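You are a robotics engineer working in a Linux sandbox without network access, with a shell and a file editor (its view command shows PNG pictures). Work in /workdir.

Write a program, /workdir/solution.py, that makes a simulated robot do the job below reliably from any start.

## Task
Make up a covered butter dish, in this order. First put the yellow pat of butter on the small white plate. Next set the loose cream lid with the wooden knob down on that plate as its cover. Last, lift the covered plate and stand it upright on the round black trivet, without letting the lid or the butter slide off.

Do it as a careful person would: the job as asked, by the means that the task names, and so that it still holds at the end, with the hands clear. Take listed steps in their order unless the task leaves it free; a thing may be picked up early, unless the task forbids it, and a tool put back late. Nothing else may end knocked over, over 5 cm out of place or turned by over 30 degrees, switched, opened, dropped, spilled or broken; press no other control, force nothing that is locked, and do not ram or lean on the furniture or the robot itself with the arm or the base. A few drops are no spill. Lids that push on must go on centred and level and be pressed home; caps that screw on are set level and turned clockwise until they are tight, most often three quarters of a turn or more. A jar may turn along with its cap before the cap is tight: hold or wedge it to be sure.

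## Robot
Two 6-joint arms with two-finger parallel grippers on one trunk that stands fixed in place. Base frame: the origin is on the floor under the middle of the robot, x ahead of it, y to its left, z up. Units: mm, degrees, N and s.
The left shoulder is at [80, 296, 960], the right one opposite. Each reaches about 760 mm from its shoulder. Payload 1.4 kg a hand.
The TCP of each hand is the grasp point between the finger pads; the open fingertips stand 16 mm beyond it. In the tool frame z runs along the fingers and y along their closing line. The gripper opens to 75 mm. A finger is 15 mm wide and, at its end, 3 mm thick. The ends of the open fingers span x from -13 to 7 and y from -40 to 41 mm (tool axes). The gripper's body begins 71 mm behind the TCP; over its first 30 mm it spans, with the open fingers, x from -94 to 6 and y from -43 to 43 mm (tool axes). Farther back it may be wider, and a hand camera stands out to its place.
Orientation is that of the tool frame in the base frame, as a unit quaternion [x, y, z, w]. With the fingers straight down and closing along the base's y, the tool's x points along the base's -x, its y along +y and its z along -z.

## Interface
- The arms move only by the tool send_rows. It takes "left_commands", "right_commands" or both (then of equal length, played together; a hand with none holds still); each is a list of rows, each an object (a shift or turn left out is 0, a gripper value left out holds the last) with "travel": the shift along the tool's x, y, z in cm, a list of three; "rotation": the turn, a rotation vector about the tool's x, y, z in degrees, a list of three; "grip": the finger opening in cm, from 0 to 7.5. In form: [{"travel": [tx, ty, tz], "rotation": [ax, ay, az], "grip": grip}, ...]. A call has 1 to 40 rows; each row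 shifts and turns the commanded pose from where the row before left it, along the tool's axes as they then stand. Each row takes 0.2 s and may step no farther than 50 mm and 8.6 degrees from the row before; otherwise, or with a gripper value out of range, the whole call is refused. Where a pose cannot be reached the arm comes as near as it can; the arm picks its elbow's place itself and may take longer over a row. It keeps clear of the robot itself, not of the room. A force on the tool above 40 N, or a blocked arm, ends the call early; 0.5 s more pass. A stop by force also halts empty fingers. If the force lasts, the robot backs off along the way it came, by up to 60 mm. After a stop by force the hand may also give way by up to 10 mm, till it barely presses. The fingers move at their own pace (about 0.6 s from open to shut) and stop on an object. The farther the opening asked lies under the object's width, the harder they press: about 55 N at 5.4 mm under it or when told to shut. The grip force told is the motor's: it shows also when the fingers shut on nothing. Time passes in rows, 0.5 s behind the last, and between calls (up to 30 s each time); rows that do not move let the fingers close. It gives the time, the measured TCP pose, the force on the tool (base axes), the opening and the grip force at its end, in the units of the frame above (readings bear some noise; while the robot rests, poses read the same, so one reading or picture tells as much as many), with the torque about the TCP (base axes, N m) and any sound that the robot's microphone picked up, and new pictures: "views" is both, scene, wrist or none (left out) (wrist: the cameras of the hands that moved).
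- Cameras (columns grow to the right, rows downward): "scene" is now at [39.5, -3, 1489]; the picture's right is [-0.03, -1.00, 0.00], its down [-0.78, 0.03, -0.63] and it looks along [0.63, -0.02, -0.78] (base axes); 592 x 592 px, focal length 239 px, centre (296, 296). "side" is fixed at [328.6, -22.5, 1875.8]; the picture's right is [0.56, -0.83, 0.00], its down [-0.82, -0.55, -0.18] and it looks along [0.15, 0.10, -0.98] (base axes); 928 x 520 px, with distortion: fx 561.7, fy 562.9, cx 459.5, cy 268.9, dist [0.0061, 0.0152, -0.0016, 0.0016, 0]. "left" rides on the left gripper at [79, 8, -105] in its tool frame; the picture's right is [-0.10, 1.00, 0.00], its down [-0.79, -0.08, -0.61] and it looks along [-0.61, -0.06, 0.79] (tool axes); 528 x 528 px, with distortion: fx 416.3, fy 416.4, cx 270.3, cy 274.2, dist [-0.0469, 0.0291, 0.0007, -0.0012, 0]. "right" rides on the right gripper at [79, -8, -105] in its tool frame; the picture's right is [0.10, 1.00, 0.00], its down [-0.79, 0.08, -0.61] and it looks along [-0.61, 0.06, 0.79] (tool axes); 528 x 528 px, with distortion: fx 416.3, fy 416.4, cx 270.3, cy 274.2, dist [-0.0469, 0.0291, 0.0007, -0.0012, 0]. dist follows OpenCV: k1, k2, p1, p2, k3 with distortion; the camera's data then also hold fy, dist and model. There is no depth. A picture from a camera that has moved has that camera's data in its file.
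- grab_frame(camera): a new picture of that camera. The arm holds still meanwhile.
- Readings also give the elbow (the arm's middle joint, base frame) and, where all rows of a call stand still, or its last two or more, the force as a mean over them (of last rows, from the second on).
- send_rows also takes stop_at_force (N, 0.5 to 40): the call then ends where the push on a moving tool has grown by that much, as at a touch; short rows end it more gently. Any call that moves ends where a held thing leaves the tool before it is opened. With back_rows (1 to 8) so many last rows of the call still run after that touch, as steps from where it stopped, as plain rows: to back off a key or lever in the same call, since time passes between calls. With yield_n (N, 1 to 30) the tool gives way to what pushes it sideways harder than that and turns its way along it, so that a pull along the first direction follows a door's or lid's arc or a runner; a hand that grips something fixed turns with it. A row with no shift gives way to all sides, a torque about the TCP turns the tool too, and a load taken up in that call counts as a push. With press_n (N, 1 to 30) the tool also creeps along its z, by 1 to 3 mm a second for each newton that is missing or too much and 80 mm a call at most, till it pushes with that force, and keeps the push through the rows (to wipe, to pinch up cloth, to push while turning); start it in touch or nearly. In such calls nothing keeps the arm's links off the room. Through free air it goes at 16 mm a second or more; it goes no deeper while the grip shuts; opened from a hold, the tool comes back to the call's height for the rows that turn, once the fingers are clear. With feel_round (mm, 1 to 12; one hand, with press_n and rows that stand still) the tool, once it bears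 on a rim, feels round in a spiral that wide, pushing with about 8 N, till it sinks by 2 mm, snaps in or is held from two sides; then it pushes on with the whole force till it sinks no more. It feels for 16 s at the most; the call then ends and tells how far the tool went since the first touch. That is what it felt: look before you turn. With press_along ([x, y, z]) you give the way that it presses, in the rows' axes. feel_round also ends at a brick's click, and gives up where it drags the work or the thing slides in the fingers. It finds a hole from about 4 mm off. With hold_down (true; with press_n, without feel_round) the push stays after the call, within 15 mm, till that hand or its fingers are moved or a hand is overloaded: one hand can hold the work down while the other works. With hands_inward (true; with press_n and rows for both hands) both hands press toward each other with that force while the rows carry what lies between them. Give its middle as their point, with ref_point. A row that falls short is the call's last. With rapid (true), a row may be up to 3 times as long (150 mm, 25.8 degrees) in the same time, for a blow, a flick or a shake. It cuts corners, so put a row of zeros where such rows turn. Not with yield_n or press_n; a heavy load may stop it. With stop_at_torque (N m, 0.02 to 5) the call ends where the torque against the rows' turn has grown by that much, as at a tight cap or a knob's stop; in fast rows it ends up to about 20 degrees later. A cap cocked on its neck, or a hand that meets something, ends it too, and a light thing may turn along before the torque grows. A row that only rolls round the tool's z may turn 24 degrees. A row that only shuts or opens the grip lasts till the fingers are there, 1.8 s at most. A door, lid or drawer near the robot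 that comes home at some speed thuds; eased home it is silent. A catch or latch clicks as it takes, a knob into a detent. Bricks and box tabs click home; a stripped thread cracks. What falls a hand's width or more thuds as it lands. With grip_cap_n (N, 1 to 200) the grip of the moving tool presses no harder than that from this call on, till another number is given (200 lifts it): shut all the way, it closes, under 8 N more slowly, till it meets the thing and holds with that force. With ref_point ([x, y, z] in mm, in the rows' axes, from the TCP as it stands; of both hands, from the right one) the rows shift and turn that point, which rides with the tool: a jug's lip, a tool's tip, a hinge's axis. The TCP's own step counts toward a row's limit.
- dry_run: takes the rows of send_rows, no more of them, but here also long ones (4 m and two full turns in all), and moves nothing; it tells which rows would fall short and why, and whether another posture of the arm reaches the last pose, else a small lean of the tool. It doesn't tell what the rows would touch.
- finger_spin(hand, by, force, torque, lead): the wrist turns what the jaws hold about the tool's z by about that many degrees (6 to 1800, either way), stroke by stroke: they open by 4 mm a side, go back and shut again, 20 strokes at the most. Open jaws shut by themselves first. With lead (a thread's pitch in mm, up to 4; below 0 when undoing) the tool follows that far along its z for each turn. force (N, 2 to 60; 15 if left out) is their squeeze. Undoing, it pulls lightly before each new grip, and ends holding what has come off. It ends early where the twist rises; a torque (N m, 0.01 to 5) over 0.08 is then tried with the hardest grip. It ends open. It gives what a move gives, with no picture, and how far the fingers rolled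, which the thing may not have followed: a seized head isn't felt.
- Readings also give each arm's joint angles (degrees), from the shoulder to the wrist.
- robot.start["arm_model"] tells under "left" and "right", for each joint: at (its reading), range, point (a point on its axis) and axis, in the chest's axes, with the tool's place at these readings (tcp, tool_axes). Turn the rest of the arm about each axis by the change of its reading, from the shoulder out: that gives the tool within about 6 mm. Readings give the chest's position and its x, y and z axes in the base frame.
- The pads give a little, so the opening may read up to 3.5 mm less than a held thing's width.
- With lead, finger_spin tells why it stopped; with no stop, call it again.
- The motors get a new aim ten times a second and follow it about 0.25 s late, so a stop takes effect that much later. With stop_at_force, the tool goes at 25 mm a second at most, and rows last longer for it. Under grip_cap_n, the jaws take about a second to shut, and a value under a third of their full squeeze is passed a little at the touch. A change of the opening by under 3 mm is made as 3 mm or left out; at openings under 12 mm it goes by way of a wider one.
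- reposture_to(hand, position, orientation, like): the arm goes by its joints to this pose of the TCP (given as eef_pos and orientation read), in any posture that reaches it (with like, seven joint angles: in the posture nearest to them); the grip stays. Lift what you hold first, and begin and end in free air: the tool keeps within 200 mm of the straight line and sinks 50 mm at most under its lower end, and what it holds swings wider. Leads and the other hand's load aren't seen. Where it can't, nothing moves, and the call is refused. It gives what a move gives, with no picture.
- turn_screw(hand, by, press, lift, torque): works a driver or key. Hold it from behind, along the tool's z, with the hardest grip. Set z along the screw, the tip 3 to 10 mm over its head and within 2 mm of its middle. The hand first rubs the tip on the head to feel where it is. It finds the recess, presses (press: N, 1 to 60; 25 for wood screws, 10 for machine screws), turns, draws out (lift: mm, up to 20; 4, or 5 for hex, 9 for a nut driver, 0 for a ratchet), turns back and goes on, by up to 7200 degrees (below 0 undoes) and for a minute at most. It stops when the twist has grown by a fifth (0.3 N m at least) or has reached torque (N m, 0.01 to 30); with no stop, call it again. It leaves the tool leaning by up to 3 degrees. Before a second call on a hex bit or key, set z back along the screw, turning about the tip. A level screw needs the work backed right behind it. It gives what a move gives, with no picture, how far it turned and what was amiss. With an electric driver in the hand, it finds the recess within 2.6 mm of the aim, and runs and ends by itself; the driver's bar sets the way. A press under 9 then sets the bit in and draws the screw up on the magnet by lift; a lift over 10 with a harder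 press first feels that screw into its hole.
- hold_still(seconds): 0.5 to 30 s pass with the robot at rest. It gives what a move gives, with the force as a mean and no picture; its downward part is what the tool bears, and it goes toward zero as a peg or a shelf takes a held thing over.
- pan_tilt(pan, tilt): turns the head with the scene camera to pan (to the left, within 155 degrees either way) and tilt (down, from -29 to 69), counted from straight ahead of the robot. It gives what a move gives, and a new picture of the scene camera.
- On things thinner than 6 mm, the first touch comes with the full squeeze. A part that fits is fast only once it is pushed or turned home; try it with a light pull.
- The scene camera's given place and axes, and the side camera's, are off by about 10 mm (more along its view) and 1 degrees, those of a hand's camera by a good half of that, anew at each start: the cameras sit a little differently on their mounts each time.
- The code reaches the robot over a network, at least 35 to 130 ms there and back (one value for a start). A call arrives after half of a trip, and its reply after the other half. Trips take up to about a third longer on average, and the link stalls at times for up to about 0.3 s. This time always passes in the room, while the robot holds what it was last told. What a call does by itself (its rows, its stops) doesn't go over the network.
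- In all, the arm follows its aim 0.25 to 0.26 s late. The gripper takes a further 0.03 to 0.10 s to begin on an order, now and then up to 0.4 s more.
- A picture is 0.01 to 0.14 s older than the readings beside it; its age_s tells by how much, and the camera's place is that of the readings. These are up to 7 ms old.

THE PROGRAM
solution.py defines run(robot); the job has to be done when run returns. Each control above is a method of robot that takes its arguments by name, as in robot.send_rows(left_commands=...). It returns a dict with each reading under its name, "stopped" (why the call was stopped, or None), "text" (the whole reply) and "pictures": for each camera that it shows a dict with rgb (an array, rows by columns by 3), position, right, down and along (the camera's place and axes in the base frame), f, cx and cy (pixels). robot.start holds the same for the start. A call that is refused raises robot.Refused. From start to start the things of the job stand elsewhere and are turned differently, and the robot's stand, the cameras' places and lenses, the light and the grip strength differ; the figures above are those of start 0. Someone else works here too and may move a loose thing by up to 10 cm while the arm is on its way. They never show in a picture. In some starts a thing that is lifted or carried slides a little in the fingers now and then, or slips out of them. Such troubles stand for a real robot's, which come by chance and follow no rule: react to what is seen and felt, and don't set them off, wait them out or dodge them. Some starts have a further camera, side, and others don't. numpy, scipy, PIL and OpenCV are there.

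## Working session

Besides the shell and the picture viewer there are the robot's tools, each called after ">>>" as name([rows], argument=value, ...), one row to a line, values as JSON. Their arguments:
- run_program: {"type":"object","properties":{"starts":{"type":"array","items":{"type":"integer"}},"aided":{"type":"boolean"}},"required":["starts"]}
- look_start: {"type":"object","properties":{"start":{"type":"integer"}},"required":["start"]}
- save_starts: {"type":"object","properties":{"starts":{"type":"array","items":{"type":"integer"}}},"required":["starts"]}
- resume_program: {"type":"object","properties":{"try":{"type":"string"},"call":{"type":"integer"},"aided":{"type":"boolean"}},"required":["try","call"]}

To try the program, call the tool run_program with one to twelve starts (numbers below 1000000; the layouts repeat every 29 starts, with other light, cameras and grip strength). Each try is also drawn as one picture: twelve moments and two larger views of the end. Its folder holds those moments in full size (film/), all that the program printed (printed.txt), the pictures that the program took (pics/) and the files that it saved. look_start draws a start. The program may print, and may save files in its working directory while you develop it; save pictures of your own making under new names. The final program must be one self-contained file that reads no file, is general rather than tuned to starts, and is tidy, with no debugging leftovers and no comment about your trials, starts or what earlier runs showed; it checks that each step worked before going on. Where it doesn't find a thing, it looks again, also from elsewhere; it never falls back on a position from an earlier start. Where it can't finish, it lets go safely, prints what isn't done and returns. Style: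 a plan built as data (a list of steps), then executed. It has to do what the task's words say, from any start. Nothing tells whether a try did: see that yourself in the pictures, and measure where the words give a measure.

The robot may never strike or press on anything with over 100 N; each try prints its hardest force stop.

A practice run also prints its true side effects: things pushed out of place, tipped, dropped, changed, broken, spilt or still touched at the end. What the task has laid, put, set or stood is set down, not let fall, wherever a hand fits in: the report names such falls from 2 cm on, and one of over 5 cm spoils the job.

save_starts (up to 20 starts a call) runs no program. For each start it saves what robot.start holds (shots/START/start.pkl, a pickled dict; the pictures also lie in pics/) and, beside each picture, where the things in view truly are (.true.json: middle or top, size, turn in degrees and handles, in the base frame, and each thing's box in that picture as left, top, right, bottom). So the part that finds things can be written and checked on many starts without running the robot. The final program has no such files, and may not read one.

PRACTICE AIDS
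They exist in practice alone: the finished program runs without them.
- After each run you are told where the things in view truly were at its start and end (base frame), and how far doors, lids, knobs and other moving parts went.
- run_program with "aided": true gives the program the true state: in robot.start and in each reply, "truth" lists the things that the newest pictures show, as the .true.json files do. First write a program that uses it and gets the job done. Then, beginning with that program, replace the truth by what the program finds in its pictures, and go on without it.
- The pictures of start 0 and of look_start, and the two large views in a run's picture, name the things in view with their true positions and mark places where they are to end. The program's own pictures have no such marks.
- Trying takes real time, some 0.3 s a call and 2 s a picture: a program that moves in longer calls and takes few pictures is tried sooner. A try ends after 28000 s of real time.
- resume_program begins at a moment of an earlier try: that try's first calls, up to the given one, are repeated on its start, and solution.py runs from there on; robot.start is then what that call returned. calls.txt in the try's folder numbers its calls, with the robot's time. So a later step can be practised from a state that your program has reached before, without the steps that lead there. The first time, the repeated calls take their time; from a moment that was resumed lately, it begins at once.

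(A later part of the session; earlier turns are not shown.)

```bash
cd /workdir/dev; wc -l src/*; cat src/a_geo.py src/b_vision.py
```

```text
  161 src/a_geo.py
  247 src/b_vision.py
  111 src/c_chart.py
  181 src/d_arm.py
   55 src/e_plan.py
  376 src/f_job.py
   87 src/z_debug.py
 1218 total
"""Make up a covered butter dish: butter on the plate, lid on the plate, plate on the trivet.

The things are found by fitting their outlines to the pictures of the head and hand cameras.
Every fit also corrects the arms' joint readings. Units are mm, degrees and N.
"""
from dataclasses import dataclass, replace
from itertools import product
from typing import Callable, NamedTuple

import cv2
import numpy as np
from scipy.spatial.transform import Rotation

UP = np.array([0., 0., 1.])
SIDES = {'left': 1, 'right': -1}


class Setback(Exception):
    """A step did not go as planned and has to be begun again."""


# ---------------------------------------------------------------- geometry

def turn(vector):
    return cv2.Rodrigues(np.radians(np.asarray(vector, float)))[0]


def turn_vector(R):
    return Rotation.from_matrix(R).as_rotvec(degrees=True)


def norm(v):
    return np.linalg.norm(v, axis=-1)


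def unit(v):
    return v / np.maximum(norm(v), 1e-9)[..., None]


def wrap(angle):
    return (angle + 180) % 360 - 180


def heading(v):
    return np.degrees(np.arctan2(v[1], v[0]))


def toward(yaw):
    return turn(yaw * UP)[:, 0]


def facing(yaw, lean, roll=0):
    """Tool axes with the fingers leaning from straight down toward the heading yaw."""
    return turn(yaw * UP) @ turn([0, -lean, 0]) @ np.diag([-1., 1., -1.]) @ turn(roll * UP)


class Pose(NamedTuple):
    p: np.ndarray
    R: np.ndarray

    def __matmul__(self, other):
        return Pose(self.p + self.R @ other.p, self.R @ other.R)

    def inverse(self):
        return Pose(-self.R.T @ self.p, self.R.T)

    def apply(self, points):
        return np.asarray(points) @ self.R.T + self.p

    def raised(self, height):
        return Pose(self.p + height * UP, self.R)

    def backed(self, distance):
        return Pose(self.p - distance * self.R[:, 2], self.R)

    def nudged(self, step):
        return Pose(self.p + step[:3], turn(step[3:]) @ self.R)

    def minus(self, other):
        return np.r_[self.p - other.p, turn_vector(self.R @ other.R.T)]

    def tilt(self):
        return np.degrees(np.arccos(np.clip(self.R[2, 2], -1, 1)))

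    def tipping(self):
        """The pose without its turn about its own axis."""
        return Pose(self.p, turn(self.tilt() * unit(np.cross(UP, self.R[:, 2]))))


def cheapest(choices):
    return min(choices, key=lambda choice: choice[0])


def upright(position, yaw=0):
    return Pose(np.asarray(position, float), turn(yaw * UP))


def apart(a, b):
    return norm((a.p - b.p)[:2])


class Kinematics:
    """One arm: base yaw, three pitch joints, wrist yaw and wrist roll."""

    def __init__(self, start, side):
        model, used = start['arm_model'][side], [0, 1, 3, 4, 5, 6]
        chest = Pose(np.array(start['chest position']), np.array(start['chest axes']).T)
        self.at, self.limits = np.array(model['at'])[used], np.array(model['range'])[used]
        self.points = points = chest.apply(model['point'])[used]
        self.axes = axes = unit(np.array(model['axis'])[used] @ chest.R.T)
        self.tool = Pose(chest.apply(model['tcp']),
                         Rotation.from_matrix(chest.R @ np.array(model['tool_axes']).T).as_matrix())
        along = np.linalg.lstsq(np.c_[axes[4], -axes[5]], points[5] - points[4], rcond=None)[0]
        wrist = points[5] + along[1] * axes[5]
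        self.wrist = self.tool.inverse().apply(wrist)
        self.base = points[0] * [1, 1, 0]
        self.shoulder = np.array([norm((points[1] - self.base)[:2]), points[1][2]])
        self.links = norm(np.diff([*points[1:4], wrist], axis=0))
        across = np.cross(UP, toward(self.bearing(wrist)))
        z = self.tool.R[:, 2]
        self.signs = np.sign(np.sum(axes * [UP, across, across, across, np.cross(z, across), z], 1))
        self.zero = self.at - self.signs * self.angles(self.tool)

    def bearing(self, point):
        return heading(point - self.base)

    def angles(self, pose):
        wrist = pose.apply(self.wrist) - self.base
        out, (x, y, z) = unit(wrist * [1, 1, 0]), pose.R.T
        pitch = np.arctan2(z @ out, z[2])
        upper, fore, hand = self.links
        r, h = [wrist @ out, wrist[2]] - self.shoulder - hand * np.array([np.sin(pitch), np.cos(pitch)])
        elbow = np.arccos(np.clip((r ** 2 + h ** 2 - upper ** 2 - fore ** 2) / (2 * upper * fore), -1, 1))
        lift = np.arctan2(r, h) - np.arctan2(fore * np.sin(elbow), upper + fore * np.cos(elbow))
        under = np.cos(pitch) * out - np.sin(pitch) * UP
        rest = [lift, elbow, pitch - lift - elbow, np.arcsin(z[1] * out[0] - z[0] * out[1]),
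                np.arctan2(-under @ y, under @ x)]
        return np.r_[heading(wrist), wrap(np.degrees(rest))]

    def solve(self, pose):
        return self.zero + self.signs * self.angles(pose)

    def margin(self, joints):
        """Degrees left to a stretched elbow, or three times those to a joint's limit if that is less."""
        elbow = self.signs[2] * (joints[2] - self.zero[2])
        return min(elbow - 12, 3 * np.min(np.minimum(joints - self.limits[:, 0], self.limits[:, 1] - joints)))

    def chain(self, joints):
        """The tool's pose, and each joint's axis and a point on it."""
        link, axes, points = upright([0, 0, 0]), [], []
        for axis, point, angle in zip(self.axes, self.points, joints - self.at):
            axes.append(link.R @ axis)
            points.append(link.apply(point))
            R = turn(axis * angle)
            link = link @ Pose(point - R @ point, R)
        return link @ self.tool, np.array(axes), np.array(points)

    def pose(self, joints):
        return self.chain(joints)[0]


# ---------------------------------------------------------------- outlines in pictures

def rings(profile, count=72):
    a = np.linspace(0, 2 * np.pi, count, endpoint=False)
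    return np.concatenate([np.c_[r * np.cos(a), r * np.sin(a), np.full(count, z)] for r, z in profile])


def rounded_block(size, radius):
    corner = np.array(size) / 2 - radius + radius * unit(np.array(list(product((0, .5, 1), repeat=3))[1:]))
    return np.concatenate([corner * signs for signs in product((1, -1), repeat=3)]) + UP * size[2] / 2


# How well a step in (brightness, yellowness, redness) from outside to inside fits an edge.
def pale(step):
    return np.maximum(step[..., 0], -0.5 * step[..., 0]) + 3 * step[..., 1]


def yellow(step):
    return step[..., 1]


def brown(step):
    return step[..., 1] + step[..., 2]


def dark(step):
    return -step[..., 0]


class Part(NamedTuple):
    cloud: np.ndarray
    contrast: Callable
    samples: int
    tints: tuple        # the least and the most that its colour differs from the colour around it
    motley: float = 1   # how uneven the yellowness around it may be


SHAPES = {
    'trivet': [Part(rings([(88, 13), (88.5, 18)]), dark, 80, ((-3, -.12, -.08), (-.12, .12, .08)))],
    'plate': [Part(rings([(79.5, 21), (62.8, 8.3), (40, 0)]), pale, 80, ((-.8, .02, -.05), (2, .25, .1)))],
    'lid': [Part(rings([(56, .5), (55.3, 15.9), (51.9, 19.4), (40, 24), (10, 26)]), pale, 70,
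                 ((-.8, .01, -.05), (2, .35, .1))),
            Part(rings([(9, 35.2), (10.2, 36.2), (10.2, 40.7), (6.8, 44)], 24), brown, 20,
                 ((-1.5, .08, .05), (.2, .8, .4)))],
    'butter': [Part(rounded_block((45, 39.5, 22.9), 5), yellow, 60, ((-.9, .22, -.06), (.8, .8, .16)), .12)],
}
FINGER = np.array([[7.1, 20.7, -45.6], [6.9, 7.3, -13.2], [6.9, 2, 16], [3, 0, 16],
                   [-9.5, 0, 10.3], [-45.1, 0, -43]])


def cloud(shape):
    return np.concatenate([part.cloud for part in shape])


EXTENTS = {name: (norm(cloud(shape)[:, :2]).max(), cloud(shape)[:, 2].max()) for name, shape in SHAPES.items()}


def given_pose(picture):
    axes = np.c_[picture['right'], picture['down'], picture['along']]
    return Pose(np.array(picture['position'], float), Rotation.from_matrix(axes).as_matrix())


class Fit(NamedTuple):
    pose: Pose
    score: float
    covariance: np.ndarray
    width: float


class View:
    """A picture, the pose of its camera and the parts of it that are known to be hidden."""

    def __init__(self, picture, pose):
        self.pose = pose
        self.focal = np.array([picture['f'], picture.get('fy', picture['f'])])
        self.centre = np.array([picture['cx'], picture['cy']])
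        self.distortion = picture.get('dist', np.zeros(5))
        rgb = cv2.GaussianBlur(np.asarray(picture['rgb'], np.float32), (0, 0), 0.7)
        r, g, b = np.log(rgb + 20).transpose(2, 0, 1)
        self.colours = np.dstack([(r + g + b) / 3, (r + g) / 2 - b, r - g])
        self.size = np.array(r.shape[::-1])
        self.hidden = np.zeros(r.shape, np.uint8)

    def lens(self, points):
        x, y = np.moveaxis(np.clip(points[..., :2] / np.maximum(points[..., 2:], 1), -3, 3), -1, 0)
        k1, k2, p1, p2, k3 = self.distortion
        r = x * x + y * y
        gain = 1 + r * (k1 + r * (k2 + r * k3))
        return np.stack([x * gain + 2 * p1 * x * y + p2 * (r + 2 * x * x),
                         y * gain + p1 * (r + 2 * y * y) + 2 * p2 * x * y], -1) * self.focal + self.centre

    def project(self, points):
        return self.lens((points - self.pose.p) @ self.pose.R)

    def width(self, shape, pose):
        return np.ptp(self.project(pose.apply(shape[0].cloud)), axis=0).max()

    def hide(self, points, margin=3):
        hull = cv2.convexHull(self.project(points).round().astype(np.int32))
        cv2.fillPoly(self.hidden, [hull], 1)
        cv2.polylines(self.hidden, [hull], True, 1, 2 * margin)

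    def shows(self, pixels):
        column, row = np.moveaxis(np.clip(pixels, 0, self.size - 1).astype(int), -1, 0)
        return np.all((pixels > 3) & (pixels < self.size - 4), -1) & (self.hidden[row, column] == 0)

    def sample(self, pixels, colours=None):
        grid = pixels.reshape(len(pixels), -1, 2).astype(np.float32)
        values = cv2.remap(self.colours if colours is None else colours, grid[..., 0], grid[..., 1],
                           cv2.INTER_LINEAR, borderMode=cv2.BORDER_REPLICATE)
        return values.reshape(*pixels.shape[:-1], 3)

    def edges(self, pixels, normals, reach, contrast):
        """The best edge within reach along each normal, and a weight from 0 to 1 for it."""
        steps, sideways = np.arange(-reach - 2., reach + 3), np.arange(-2., 3)
        strips = (pixels[:, None, None] + steps[:, None, None] * normals[:, None, None]
                  + sideways[:, None] * (normals[:, ::-1] * [-1, 1])[:, None, None])
        profile = self.sample(strips).mean(2)
        strength = contrast(profile[:, :-2] - profile[:, 2:])
        before, here, after, steps = strength[:, :-2], strength[:, 1:-1], strength[:, 2:], steps[2:-2]
        peaks = np.where((here >= before) & (here > after) & (here > 0), here, 0)
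        best = np.arange(len(pixels)), np.argmax(peaks * np.exp(-0.5 * (steps / (0.8 * reach + 1)) ** 2), 1)
        between = 0.5 * (before - after) / np.minimum(before - 2 * here + after, -1e-6)
        offsets = steps[best[1]] + np.clip(between[best], -.5, .5)
        return pixels + offsets[:, None] * normals, peaks[best] / (peaks[best] + 0.03)

    def outline(self, part, pose, count):
        """Points of a part that lie on its outline, and the outward normals there."""
        pixels = self.project(pose.apply(part.cloud)).astype(np.float32)
        hull = cv2.convexHull(pixels, returnPoints=False, clockwise=False).ravel()
        hull = np.r_[hull, hull[0]]
        sides = np.diff(pixels[hull], axis=0)
        ends = np.r_[0, np.cumsum(norm(sides) + 1e-6)]
        place = np.interp((np.arange(count) + .5) * ends[-1] / count, ends, np.arange(len(ends)))
        side, share = place.astype(int), place[:, None] % 1
        points = part.cloud[hull[side]] * (1 - share) + part.cloud[hull[side + 1]] * share
        return points, unit(sides[side, ::-1] * [1, -1])

    def outlines(self, shape, pose, share=1.):
        """Each part with what the later parts leave uncovered of its outline."""
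        covers = []
        for part in reversed(shape):
            points, normals = self.outline(part, pose, int(share * part.samples))
            pixels = self.project(pose.apply(points))
            free = np.ones(len(points), bool)
            for border, outward in covers:
                free &= np.max(np.sum((pixels[:, None] - border) * outward, 2), 1) > 1
            covers.append((pixels, normals))
            if free.any():
                yield part, points[free], normals[free]

    def refine(self, shape, pose, expected, spread, reaches):
        """Draw an outline onto the edges nearby; spread is the covariance about the expected pose."""
        prior = np.linalg.inv(spread)
        for reach in reaches:
            found = []
            for part, points, normals in self.outlines(shape, pose):
                pixels = self.project(pose.apply(points))
                found.append((points, normals, self.shows(pixels),
                              *self.edges(pixels, normals, reach, part.contrast)))
            points, normals, shown, edges, weights = map(np.concatenate, zip(*found))
            weights = weights * shown
            for _ in range(3):
                placed = pose.apply(points)
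                pixels = self.project(placed + np.r_[np.zeros((1, 3)), 0.1 * np.eye(3)][:, None])
                miss = np.sum((pixels[0] - edges) * normals, 1)
                slope = 10 * np.sum((pixels[1:] - pixels[0]) * normals, 2).T
                J = np.c_[slope, np.radians(np.cross(placed - pose.p, slope))]
                weighted = J.T * (weights / (1 + (miss / (0.3 * reach)) ** 2)) ** 2
                information = weighted @ J + prior
                pose = pose.nudged(-np.linalg.solve(information, weighted @ miss + prior @ pose.minus(expected)))
        score = weights @ np.exp(-0.5 * (miss / 0.9) ** 2) / max(shown.sum(), 0.4 * len(shown))
        return Fit(pose, score, np.linalg.inv(information), self.width(shape, pose))

    def tint(self, part, pose):
        """The colour inside a part's outline less that around it, and how uneven the latter is."""
        pixels = self.project(pose.apply(self.outline(part, pose, part.samples)[0]))
        middle, samples = pixels.mean(0), []
        for scales in ((.6, .75), (1.3, 1.5)):
            ring = np.concatenate([middle + scale * (pixels - middle) for scale in scales])
            samples.append(self.sample(ring)[self.shows(ring)])
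        if min(map(len, samples)) < 9:
            return np.mean(part.tints, 0), 0
        inside, around = (np.median(colours, 0) for colours in samples)
        return inside - around, np.percentile(np.abs(samples[1] - around)[:, 1], 75)

    def coloured_like(self, shape, pose):
        tints = [(part, *self.tint(part, pose)) for part in shape]
        return all(np.all(np.clip(tint, *part.tints) == tint) and motley < part.motley for part, tint, motley in tints)

    def search(self, shape, seeds, spread, tries=4000, keep=6):
        """Fits of a shape near any of the seed poses, the best first."""
        gap = float(np.clip(self.width(shape, seeds[len(seeds) // 2]) / 25, 1.5, 8))
        blurred = cv2.GaussianBlur(self.colours, (0, 0), gap / 3)
        steps = np.random.default_rng(0).normal(size=(max(tries // len(seeds), 150), 6))
        steps[0] = 0
        steps = steps @ np.linalg.cholesky(spread).T
        turns = Rotation.from_rotvec(steps[:, 3:], degrees=True).as_matrix()
        hits = []
        for seed in seeds:
            scores = 0
            for part, points, normals in self.outlines(shape, seed, 0.5):
                pixels = self.project(points @ (turns @ seed.R).transpose(0, 2, 1) + seed.p + steps[:, None, :3])
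                step = part.contrast(self.sample(pixels - gap * normals, blurred)
                                     - self.sample(pixels + gap * normals, blurred))
                shown = self.shows(pixels)
                scores += np.sum(shown * step / (np.abs(step) + 0.1), 1) / np.maximum(shown.sum(1), len(points) / 2)
            hits += [(scores[i], seed.nudged(steps[i]), seed) for i in np.argsort(-scores)[:keep // len(seeds) + 1]]
        hits.sort(key=lambda hit: -hit[0])
        reaches = [max(2, round(gap * share)) for share in (1.8, 1.2, .8, .5, .3, .2)]
        fits = [self.refine(shape, pose, seed, spread, reaches) for _, pose, seed in hits[:keep]]
        return sorted(fits, key=lambda fit: -fit.score)


def fingers(opening, corners=FINGER):
    return [(corners + [0, opening / 2, 0]) * [1, sign, 1] for sign in (1, -1)]


def fit_mount(view, nominal, opening):
    """A hand camera's pose in the tool frame, from the outlines of the fingers, and the fit's score."""
    points, ahead = [], []
    for sign, corners in zip((1, -1), fingers(opening)):
        for a, b, count in zip(corners, corners[1:], (8, 8, 1, 4, 10)):
            points.extend(np.linspace(a, b, count + 2)[1:-1])
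            ahead.extend([sign * unit(b - a)] * count)
    points = np.array(points)

    def project(mount, shift=0):
        return view.lens((points + shift - mount.p) @ mount.R)

    normals = unit(project(nominal, np.array(ahead)) - project(nominal))[:, ::-1] * [-1, 1]
    shifts = np.array(list(product(range(-15, 16), range(-14, 15), range(-16, 17, 2)))) @ nominal.R.T
    pixels = project(nominal, -shifts[:, None])
    step = dark(view.sample(pixels - 3 * normals) - view.sample(pixels + 3 * normals))
    mount = Pose(nominal.p + shifts[np.clip(step, 0, 0.5).sum(1).argmax()], nominal.R)
    prior = np.diag(np.repeat([8., 0.9], 3) ** -2)
    for reach in (8, 6, 4, 3, 2, 2):
        edges, weights = view.edges(project(mount), normals, reach, dark)
        for _ in range(3):
            miss = np.sum((project(mount) - edges) * normals, 1)
            J = np.array([np.sum((project(mount.nudged(nudge)) - project(mount)) * normals, 1) * 20
                          for nudge in 0.05 * np.eye(6)]).T
            weighted = J.T * (2 * weights / (1 + (miss / (0.3 * reach)) ** 2)) ** 2
            mount = mount.nudged(-np.linalg.solve(weighted @ J + prior, weighted @ miss + prior @ mount.minus(nominal)))
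    return mount, np.mean(weights * np.exp(-0.5 * (miss / 0.7) ** 2))
```

```bash
cd /workdir/dev; cat src/c_chart.py src/d_arm.py
```

```text
# ---------------------------------------------------------------- where things are

# What a thing may rest on: the support, how near its middle, and how far over its base.
RESTS = {'butter': ('plate', 60, 6), 'lid': ('plate', 70, 13), 'plate': ('trivet', 70, 18)}


class Chart:
    """A Kalman filter over the errors of joints and head camera, the counter's height and the things' places."""

    SLOTS = {'left': slice(0, 6), 'right': slice(6, 12), 'scene': slice(12, 18),
             **{name: slice(19 + 2 * i, 21 + 2 * i) for i, name in enumerate(SHAPES)}}
    COUNTER = 18

    def __init__(self):
        self.state = np.r_[np.zeros(18), 910, np.zeros(8)]
        self.covariance = np.diag(np.r_[[2.2] * 12, 7, 7, 14, [.8] * 3, 8, [500] * 8] ** 2)
        self.yaws, self.askew = {}, {}

    def __getitem__(self, slot):
        return self.state[self.SLOTS[slot]]

    def __contains__(self, name):
        return name in self.yaws

    @property
    def counter(self):
        return self.state[self.COUNTER]

    def resting(self, name, place, yaw=0):
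        """The pose that a thing has when it rests at this place."""
        support, within, rise = RESTS.get(name, (None, 0, 0))
        stacked = support in self and norm(place - self[support]) < within
        return upright([*place, self.pose(support).p[2] + rise if stacked else self.counter], yaw)

    def pose(self, name):
        return self.askew.get(name) or self.resting(name, self[name], self.yaws[name])

    def gap(self, a, b):
        return norm(self[a] - self[b]) if a in self and b in self else np.inf

    def put(self, name, pose, doubt):
        slot = self.SLOTS[name]
        self.state[slot], self.yaws[name] = pose.p[:2], heading(pose.R[:, 0])
        self.covariance[slot], self.covariance[:, slot] = 0, 0
        self.loosen(name, [doubt ** 2] * 2)
        self.askew.pop(name, None)

    def forget(self, name):
        self.yaws.pop(name, None)

    def loosen(self, slot, variances):
        self.covariance[self.SLOTS[slot], self.SLOTS[slot]] += np.diag(variances)

    def correct(self, H, miss, noise):
        """Take in a measurement, unless it is too far off to be believed."""
        spread = H @ self.covariance @ H.T + noise
        if miss @ np.linalg.solve(spread, miss) > 30:
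            return False
        gain = np.linalg.solve(spread, H @ self.covariance).T
        self.state += gain @ miss
        self.covariance -= gain @ spread @ gain.T
        return True

    def jacobian(self, eye, name, point):
        """How the pose in which a camera sees a resting thing depends on the state."""
        H = np.zeros((6, len(self.state)))
        H[:, self.SLOTS[eye.name]] = -eye.motions(point)
        H[2, self.COUNTER] = 1
        if name:
            H[:2, self.SLOTS[name]] = np.eye(2)
        return H

    def spread(self, eye, name, point):
        H = self.jacobian(eye, name, point)
        return H @ self.covariance @ H.T

    @staticmethod
    def noise(eye, fit):
        ray = fit.pose.p - eye.camera.p
        noise = 0.5 * fit.covariance + np.diag([.5, .5, .7, *[.2 + 25 / fit.width] * 3]) ** 2
        noise[:3, :3] += np.outer(ray, ray) * (0.8 / fit.width) ** 2
        return noise

    def note(self, eye, name, fit):
        """Take in a sighting: of a thing where it was, of a moved thing, or of one that lies askew."""
        H, noise = self.jacobian(eye, name, fit.pose.p)[:5], self.noise(eye, fit)[:5, :5]
        for moved in (False, True):
            if moved or name not in self:
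                self.put(name, fit.pose, 100)
            self.loosen(name, [1, 1])
            expected = self.resting(name, self[name])
            miss = np.r_[fit.pose.p - expected.p, np.degrees(np.cross(UP, fit.pose.R[:, 2]))[:2]]
            if self.correct(H, miss, noise):
                self.yaws[name] = heading(fit.pose.R[:, 0])
                self.askew.pop(name, None)
                return
        self.askew[name] = fit.pose

    def note_held(self, eye, arm, expected, fit):
        """Take in a sighting of what another arm holds."""
        H = np.zeros((3, len(self.state)))
        H[:, self.SLOTS[arm.name]] = arm.motions(expected.p)[:3]
        H[:, self.SLOTS[eye.name]] = -eye.motions(expected.p)[:3]
        self.correct(H, fit.pose.p - expected.p, 2 * self.noise(eye, fit)[:3, :3] + np.eye(3))


def swings(axes, pivots, point):
    """The shift and turn at a point for one degree about each axis."""
    return np.r_[np.radians(np.cross(axes, point - pivots)).T, axes.T]


# ---------------------------------------------------------------- head and arms

class Head:
    name = 'scene'

    def __init__(self, robot, chart):
        self.robot, self.chart = robot, chart
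        self.given = given_pose(robot.start['pictures'][self.name])

    @property
    def camera(self):
        error = self.chart[self.name]
        return self.given @ Pose(error[:3], turn(error[3:]))

    def look(self, pan, tilt):
        picture = self.robot.pan_tilt(pan=pan, tilt=tilt)['pictures'][self.name]
        self.chart.loosen(self.name, [.2] * 3 + [.003] * 3)
        self.given = given_pose(picture)
        return View(picture, self.camera)

    def motions(self, point):
        axes = self.given.R
        return np.c_[np.r_[axes, np.zeros((3, 3))], swings(axes.T, self.given.p, point)]


class Arm:
    """An arm with its hand camera. Poses are true ones: the readings corrected by the chart."""

    FRICTION = np.array([.1, .45, .35, .25, .1, .15])   # degrees that a joint trails its aim
    GIVE = np.array([0, .4, .8, 4.5, 4.5, 4.5])         # degrees per N m of load, shown in the readings
    SAG = np.array([0, 0, 0, .9, .9, .9])               # degrees per N m, not shown in the readings
    HAND = 1, np.array([-44, 0, -130])                  # a mass and its centre in the tool frame
    EMPTY = 0, np.zeros(3)

    def __init__(self, robot, chart, name):
        self.robot, self.chart, self.name = robot, chart, name
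        self.kinematics = Kinematics(robot.start, name)
        self.slack, self.lead, self.load = np.zeros(6), np.zeros(6), self.EMPTY
        self.read(robot.start)
        self.nominal = self.reading.inverse() @ given_pose(robot.start['pictures'][name])
        self.mount, self.mount_score, self.looked_from = self.nominal, 0, self.joints
        # The joints' errors mostly cancel at the fingertips.
        H = np.zeros((3, len(chart.state)))
        H[:, chart.SLOTS[name]] = self.motions(self.pose.p)[:3]
        chart.correct(H, np.zeros(3), 10 ** 2 * np.eye(3))

    def read(self, reply):
        self.reading = Pose(np.array(reply[f'{self.name}_eef_pos'], float),
                            Rotation.from_quat(reply[f'{self.name}_orientation']).as_matrix())
        self.joints = self.kinematics.solve(self.reading)
        self.opening = reply[f'{self.name}_opening']

    def torques(self, joints, *loads):
        tool, axes, pivots = self.kinematics.chain(joints)
        moments = sum(np.cross(tool.apply(centre) - pivots, -0.00981 * mass * UP) for mass, centre in loads)
        return np.sum(axes * moments, 1)

    def error(self, joints):
        """True less read joint angles: the charted errors, and the wrist's sag under hand and load."""
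        return self.chart[self.name] + self.SAG * self.torques(joints, self.HAND, self.load)

    @property
    def pose(self):
        return self.kinematics.pose(self.joints + self.error(self.joints))

    @property
    def camera(self):
        return self.pose @ self.mount

    def motions(self, point):
        return swings(*self.kinematics.chain(self.joints)[1:], point)

    def joints_for(self, pose):
        joints = self.kinematics.solve(pose)
        return joints - self.error(joints)

    def margin(self, pose):
        joints = self.kinematics.solve(pose)
        return min(self.kinematics.margin(joints), self.kinematics.margin(joints - self.chart[self.name]))

    def send(self, rows, **options):
        reply = self.robot.send_rows(**{f'{self.name}_commands': rows}, **options)
        self.read(reply)
        if reply['stopped']:
            self.slack = self.lead = np.zeros(6)
            raise Setback(f'the {self.name} arm was stopped: {reply["stopped"]}')

    def grip(self, opening, squeeze=None):
        options = {'grip_cap_n': squeeze} if squeeze else {}
        self.send([{'grip': opening / 10}] + [{}] * (6 if squeeze else 1), **options)

    def between(self, start, goal, share):
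        """A pose on the way to a goal; the way swings round the arm's base."""
        base, bearing = self.kinematics.base, self.kinematics.bearing
        swing = wrap(bearing(goal.p) - bearing(start.p))

        def swung(pose, angle):
            return upright(base, angle) @ Pose(pose.p - base, pose.R)

        return swung(start.nudged(share * swung(goal, -swing).minus(start)), share * swing)

    def way(self, goal, pace):
        """Joint angles, row by row, that ease from here to a goal by at most pace mm a row."""
        start = self.pose
        change = np.abs(self.GIVE * self.torques(self.joints, self.load) + self.lead).max()
        for count in range(1 + int(change), 200):
            shares = np.linspace(0, 1, count + 1)
            shares = shares - 0.5 * np.sin(2 * np.pi * shares) / (2 * np.pi)
            poses = [self.between(start, goal, share) for share in shares]
            way = np.array([self.joints_for(pose) for pose in poses])
            if min(map(self.margin, poses)) < min(0, self.margin(start)):
                way = way[0] + shares[:, None] * (way[-1] - way[0])
                poses = [self.kinematics.pose(joints) for joints in way]
            steps = np.array([b.minus(a) for a, b in zip(poses, poses[1:])])
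            if max(norm(steps[:, :3]).max(), 6 * norm(steps[:, 3:]).max()) < pace:
                break
        return way - way[0] + self.joints

    def move(self, goal, pace=35):
        """Go toward a pose as far as the arm reaches, leading each joint by its friction and its load."""
        start = self.pose
        stops = (self.between(start, goal, share) for share in np.linspace(1, 0, 20, endpoint=False))
        goal = next((pose for pose in stops if self.margin(pose) > min(0, self.margin(start))), start)
        way = self.way(goal, pace)
        for first in range(0, len(way) - 1, 40):
            leg = way[first:first + 41]
            slack, aims = self.slack, [leg[0] + self.slack + self.lead]
            for before, after in zip(leg, leg[1:]):
                slack = np.clip(slack + 3 * (after - before), -self.FRICTION, self.FRICTION)
                self.lead = self.lead + np.clip(-self.GIVE * self.torques(after, self.load) - self.lead, -1.5, 1.5)
                aims.append(after + slack + self.lead)
            poses = [self.kinematics.pose(aim) for aim in aims]
            steps = [a.inverse() @ b for a, b in zip(poses, poses[1:])]
            self.send([{'travel': (step.p / 10).tolist(), 'rotation': turn_vector(step.R).tolist()} for step in steps])
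            self.slack = np.clip(aims[-1] - self.lead - self.joints, -self.FRICTION, self.FRICTION)

    def settle(self, goal, within, pace=12, tries=5):
        """Go to a pose and correct until the hand is within so many mm of it."""
        for _ in range(tries):
            miss = goal.minus(self.pose)
            if max(norm(miss[:3]), norm(miss[3:])) < within:
                break
            self.move(goal, pace)

    def look(self, empty):
        picture = self.robot.grab_frame(camera=self.name)['pictures'][self.name]
        view = View(picture, None)
        if empty and self.mount_score < 0.65:
            mount, score = fit_mount(view, self.nominal, self.opening)
            if score > self.mount_score:
                self.mount, self.mount_score = mount, score
        self.chart.loosen(self.name, 0.002 * np.abs(self.joints - self.looked_from) + 0.003)
        self.looked_from, tool = self.joints, self.pose
        view.pose = self.camera
        for finger in fingers(self.opening, np.r_[FINGER, [[-70, 0, -75], [7, 30, -65]]]):
            view.hide(tool.apply(finger))
        view.hidden[int(view.project(tool.apply([7, 0, -60]))[1]):] = 1
        return view

    def park(self):
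        """Up, then out to the side, clear of the counter and of the head camera's sight."""
        sign = SIDES[self.name]
        goal = Pose(self.kinematics.base + 240 * toward(42 * sign) + 1030 * UP, facing(40 * sign, 15))
        if norm(goal.p - self.pose.p) > 40:
            rise = self.chart.counter + 95 - self.pose.p[2]
            if rise > 10:
                self.move(self.pose.raised(rise))
            self.move(goal)

    def face(self, point, source):
        """Look at a point from near the arm's base, clear of the other arm's way there from a source."""
        base, posts = self.kinematics.base, []
        lanes = np.linspace(base * [1, -1, 0], [point, source], 12)
        for height, radius, aside in product((1110, 1060), (260, 210), range(10, 60, 10)):
            place = base + radius * toward(self.kinematics.bearing(point) + aside * SIDES[self.name]) + height * UP
            lean = np.degrees(np.arctan2(norm((point - place)[:2]) + 120, height - 880)) - 16
            post, room = Pose(place, facing(heading(point - place), lean)), norm((lanes - place)[..., :2]).min()
            posts.append((10 * max(15 - self.margin(post), 0) + max(280 - room, 0), post))
        self.move(cheapest(posts)[1])
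```

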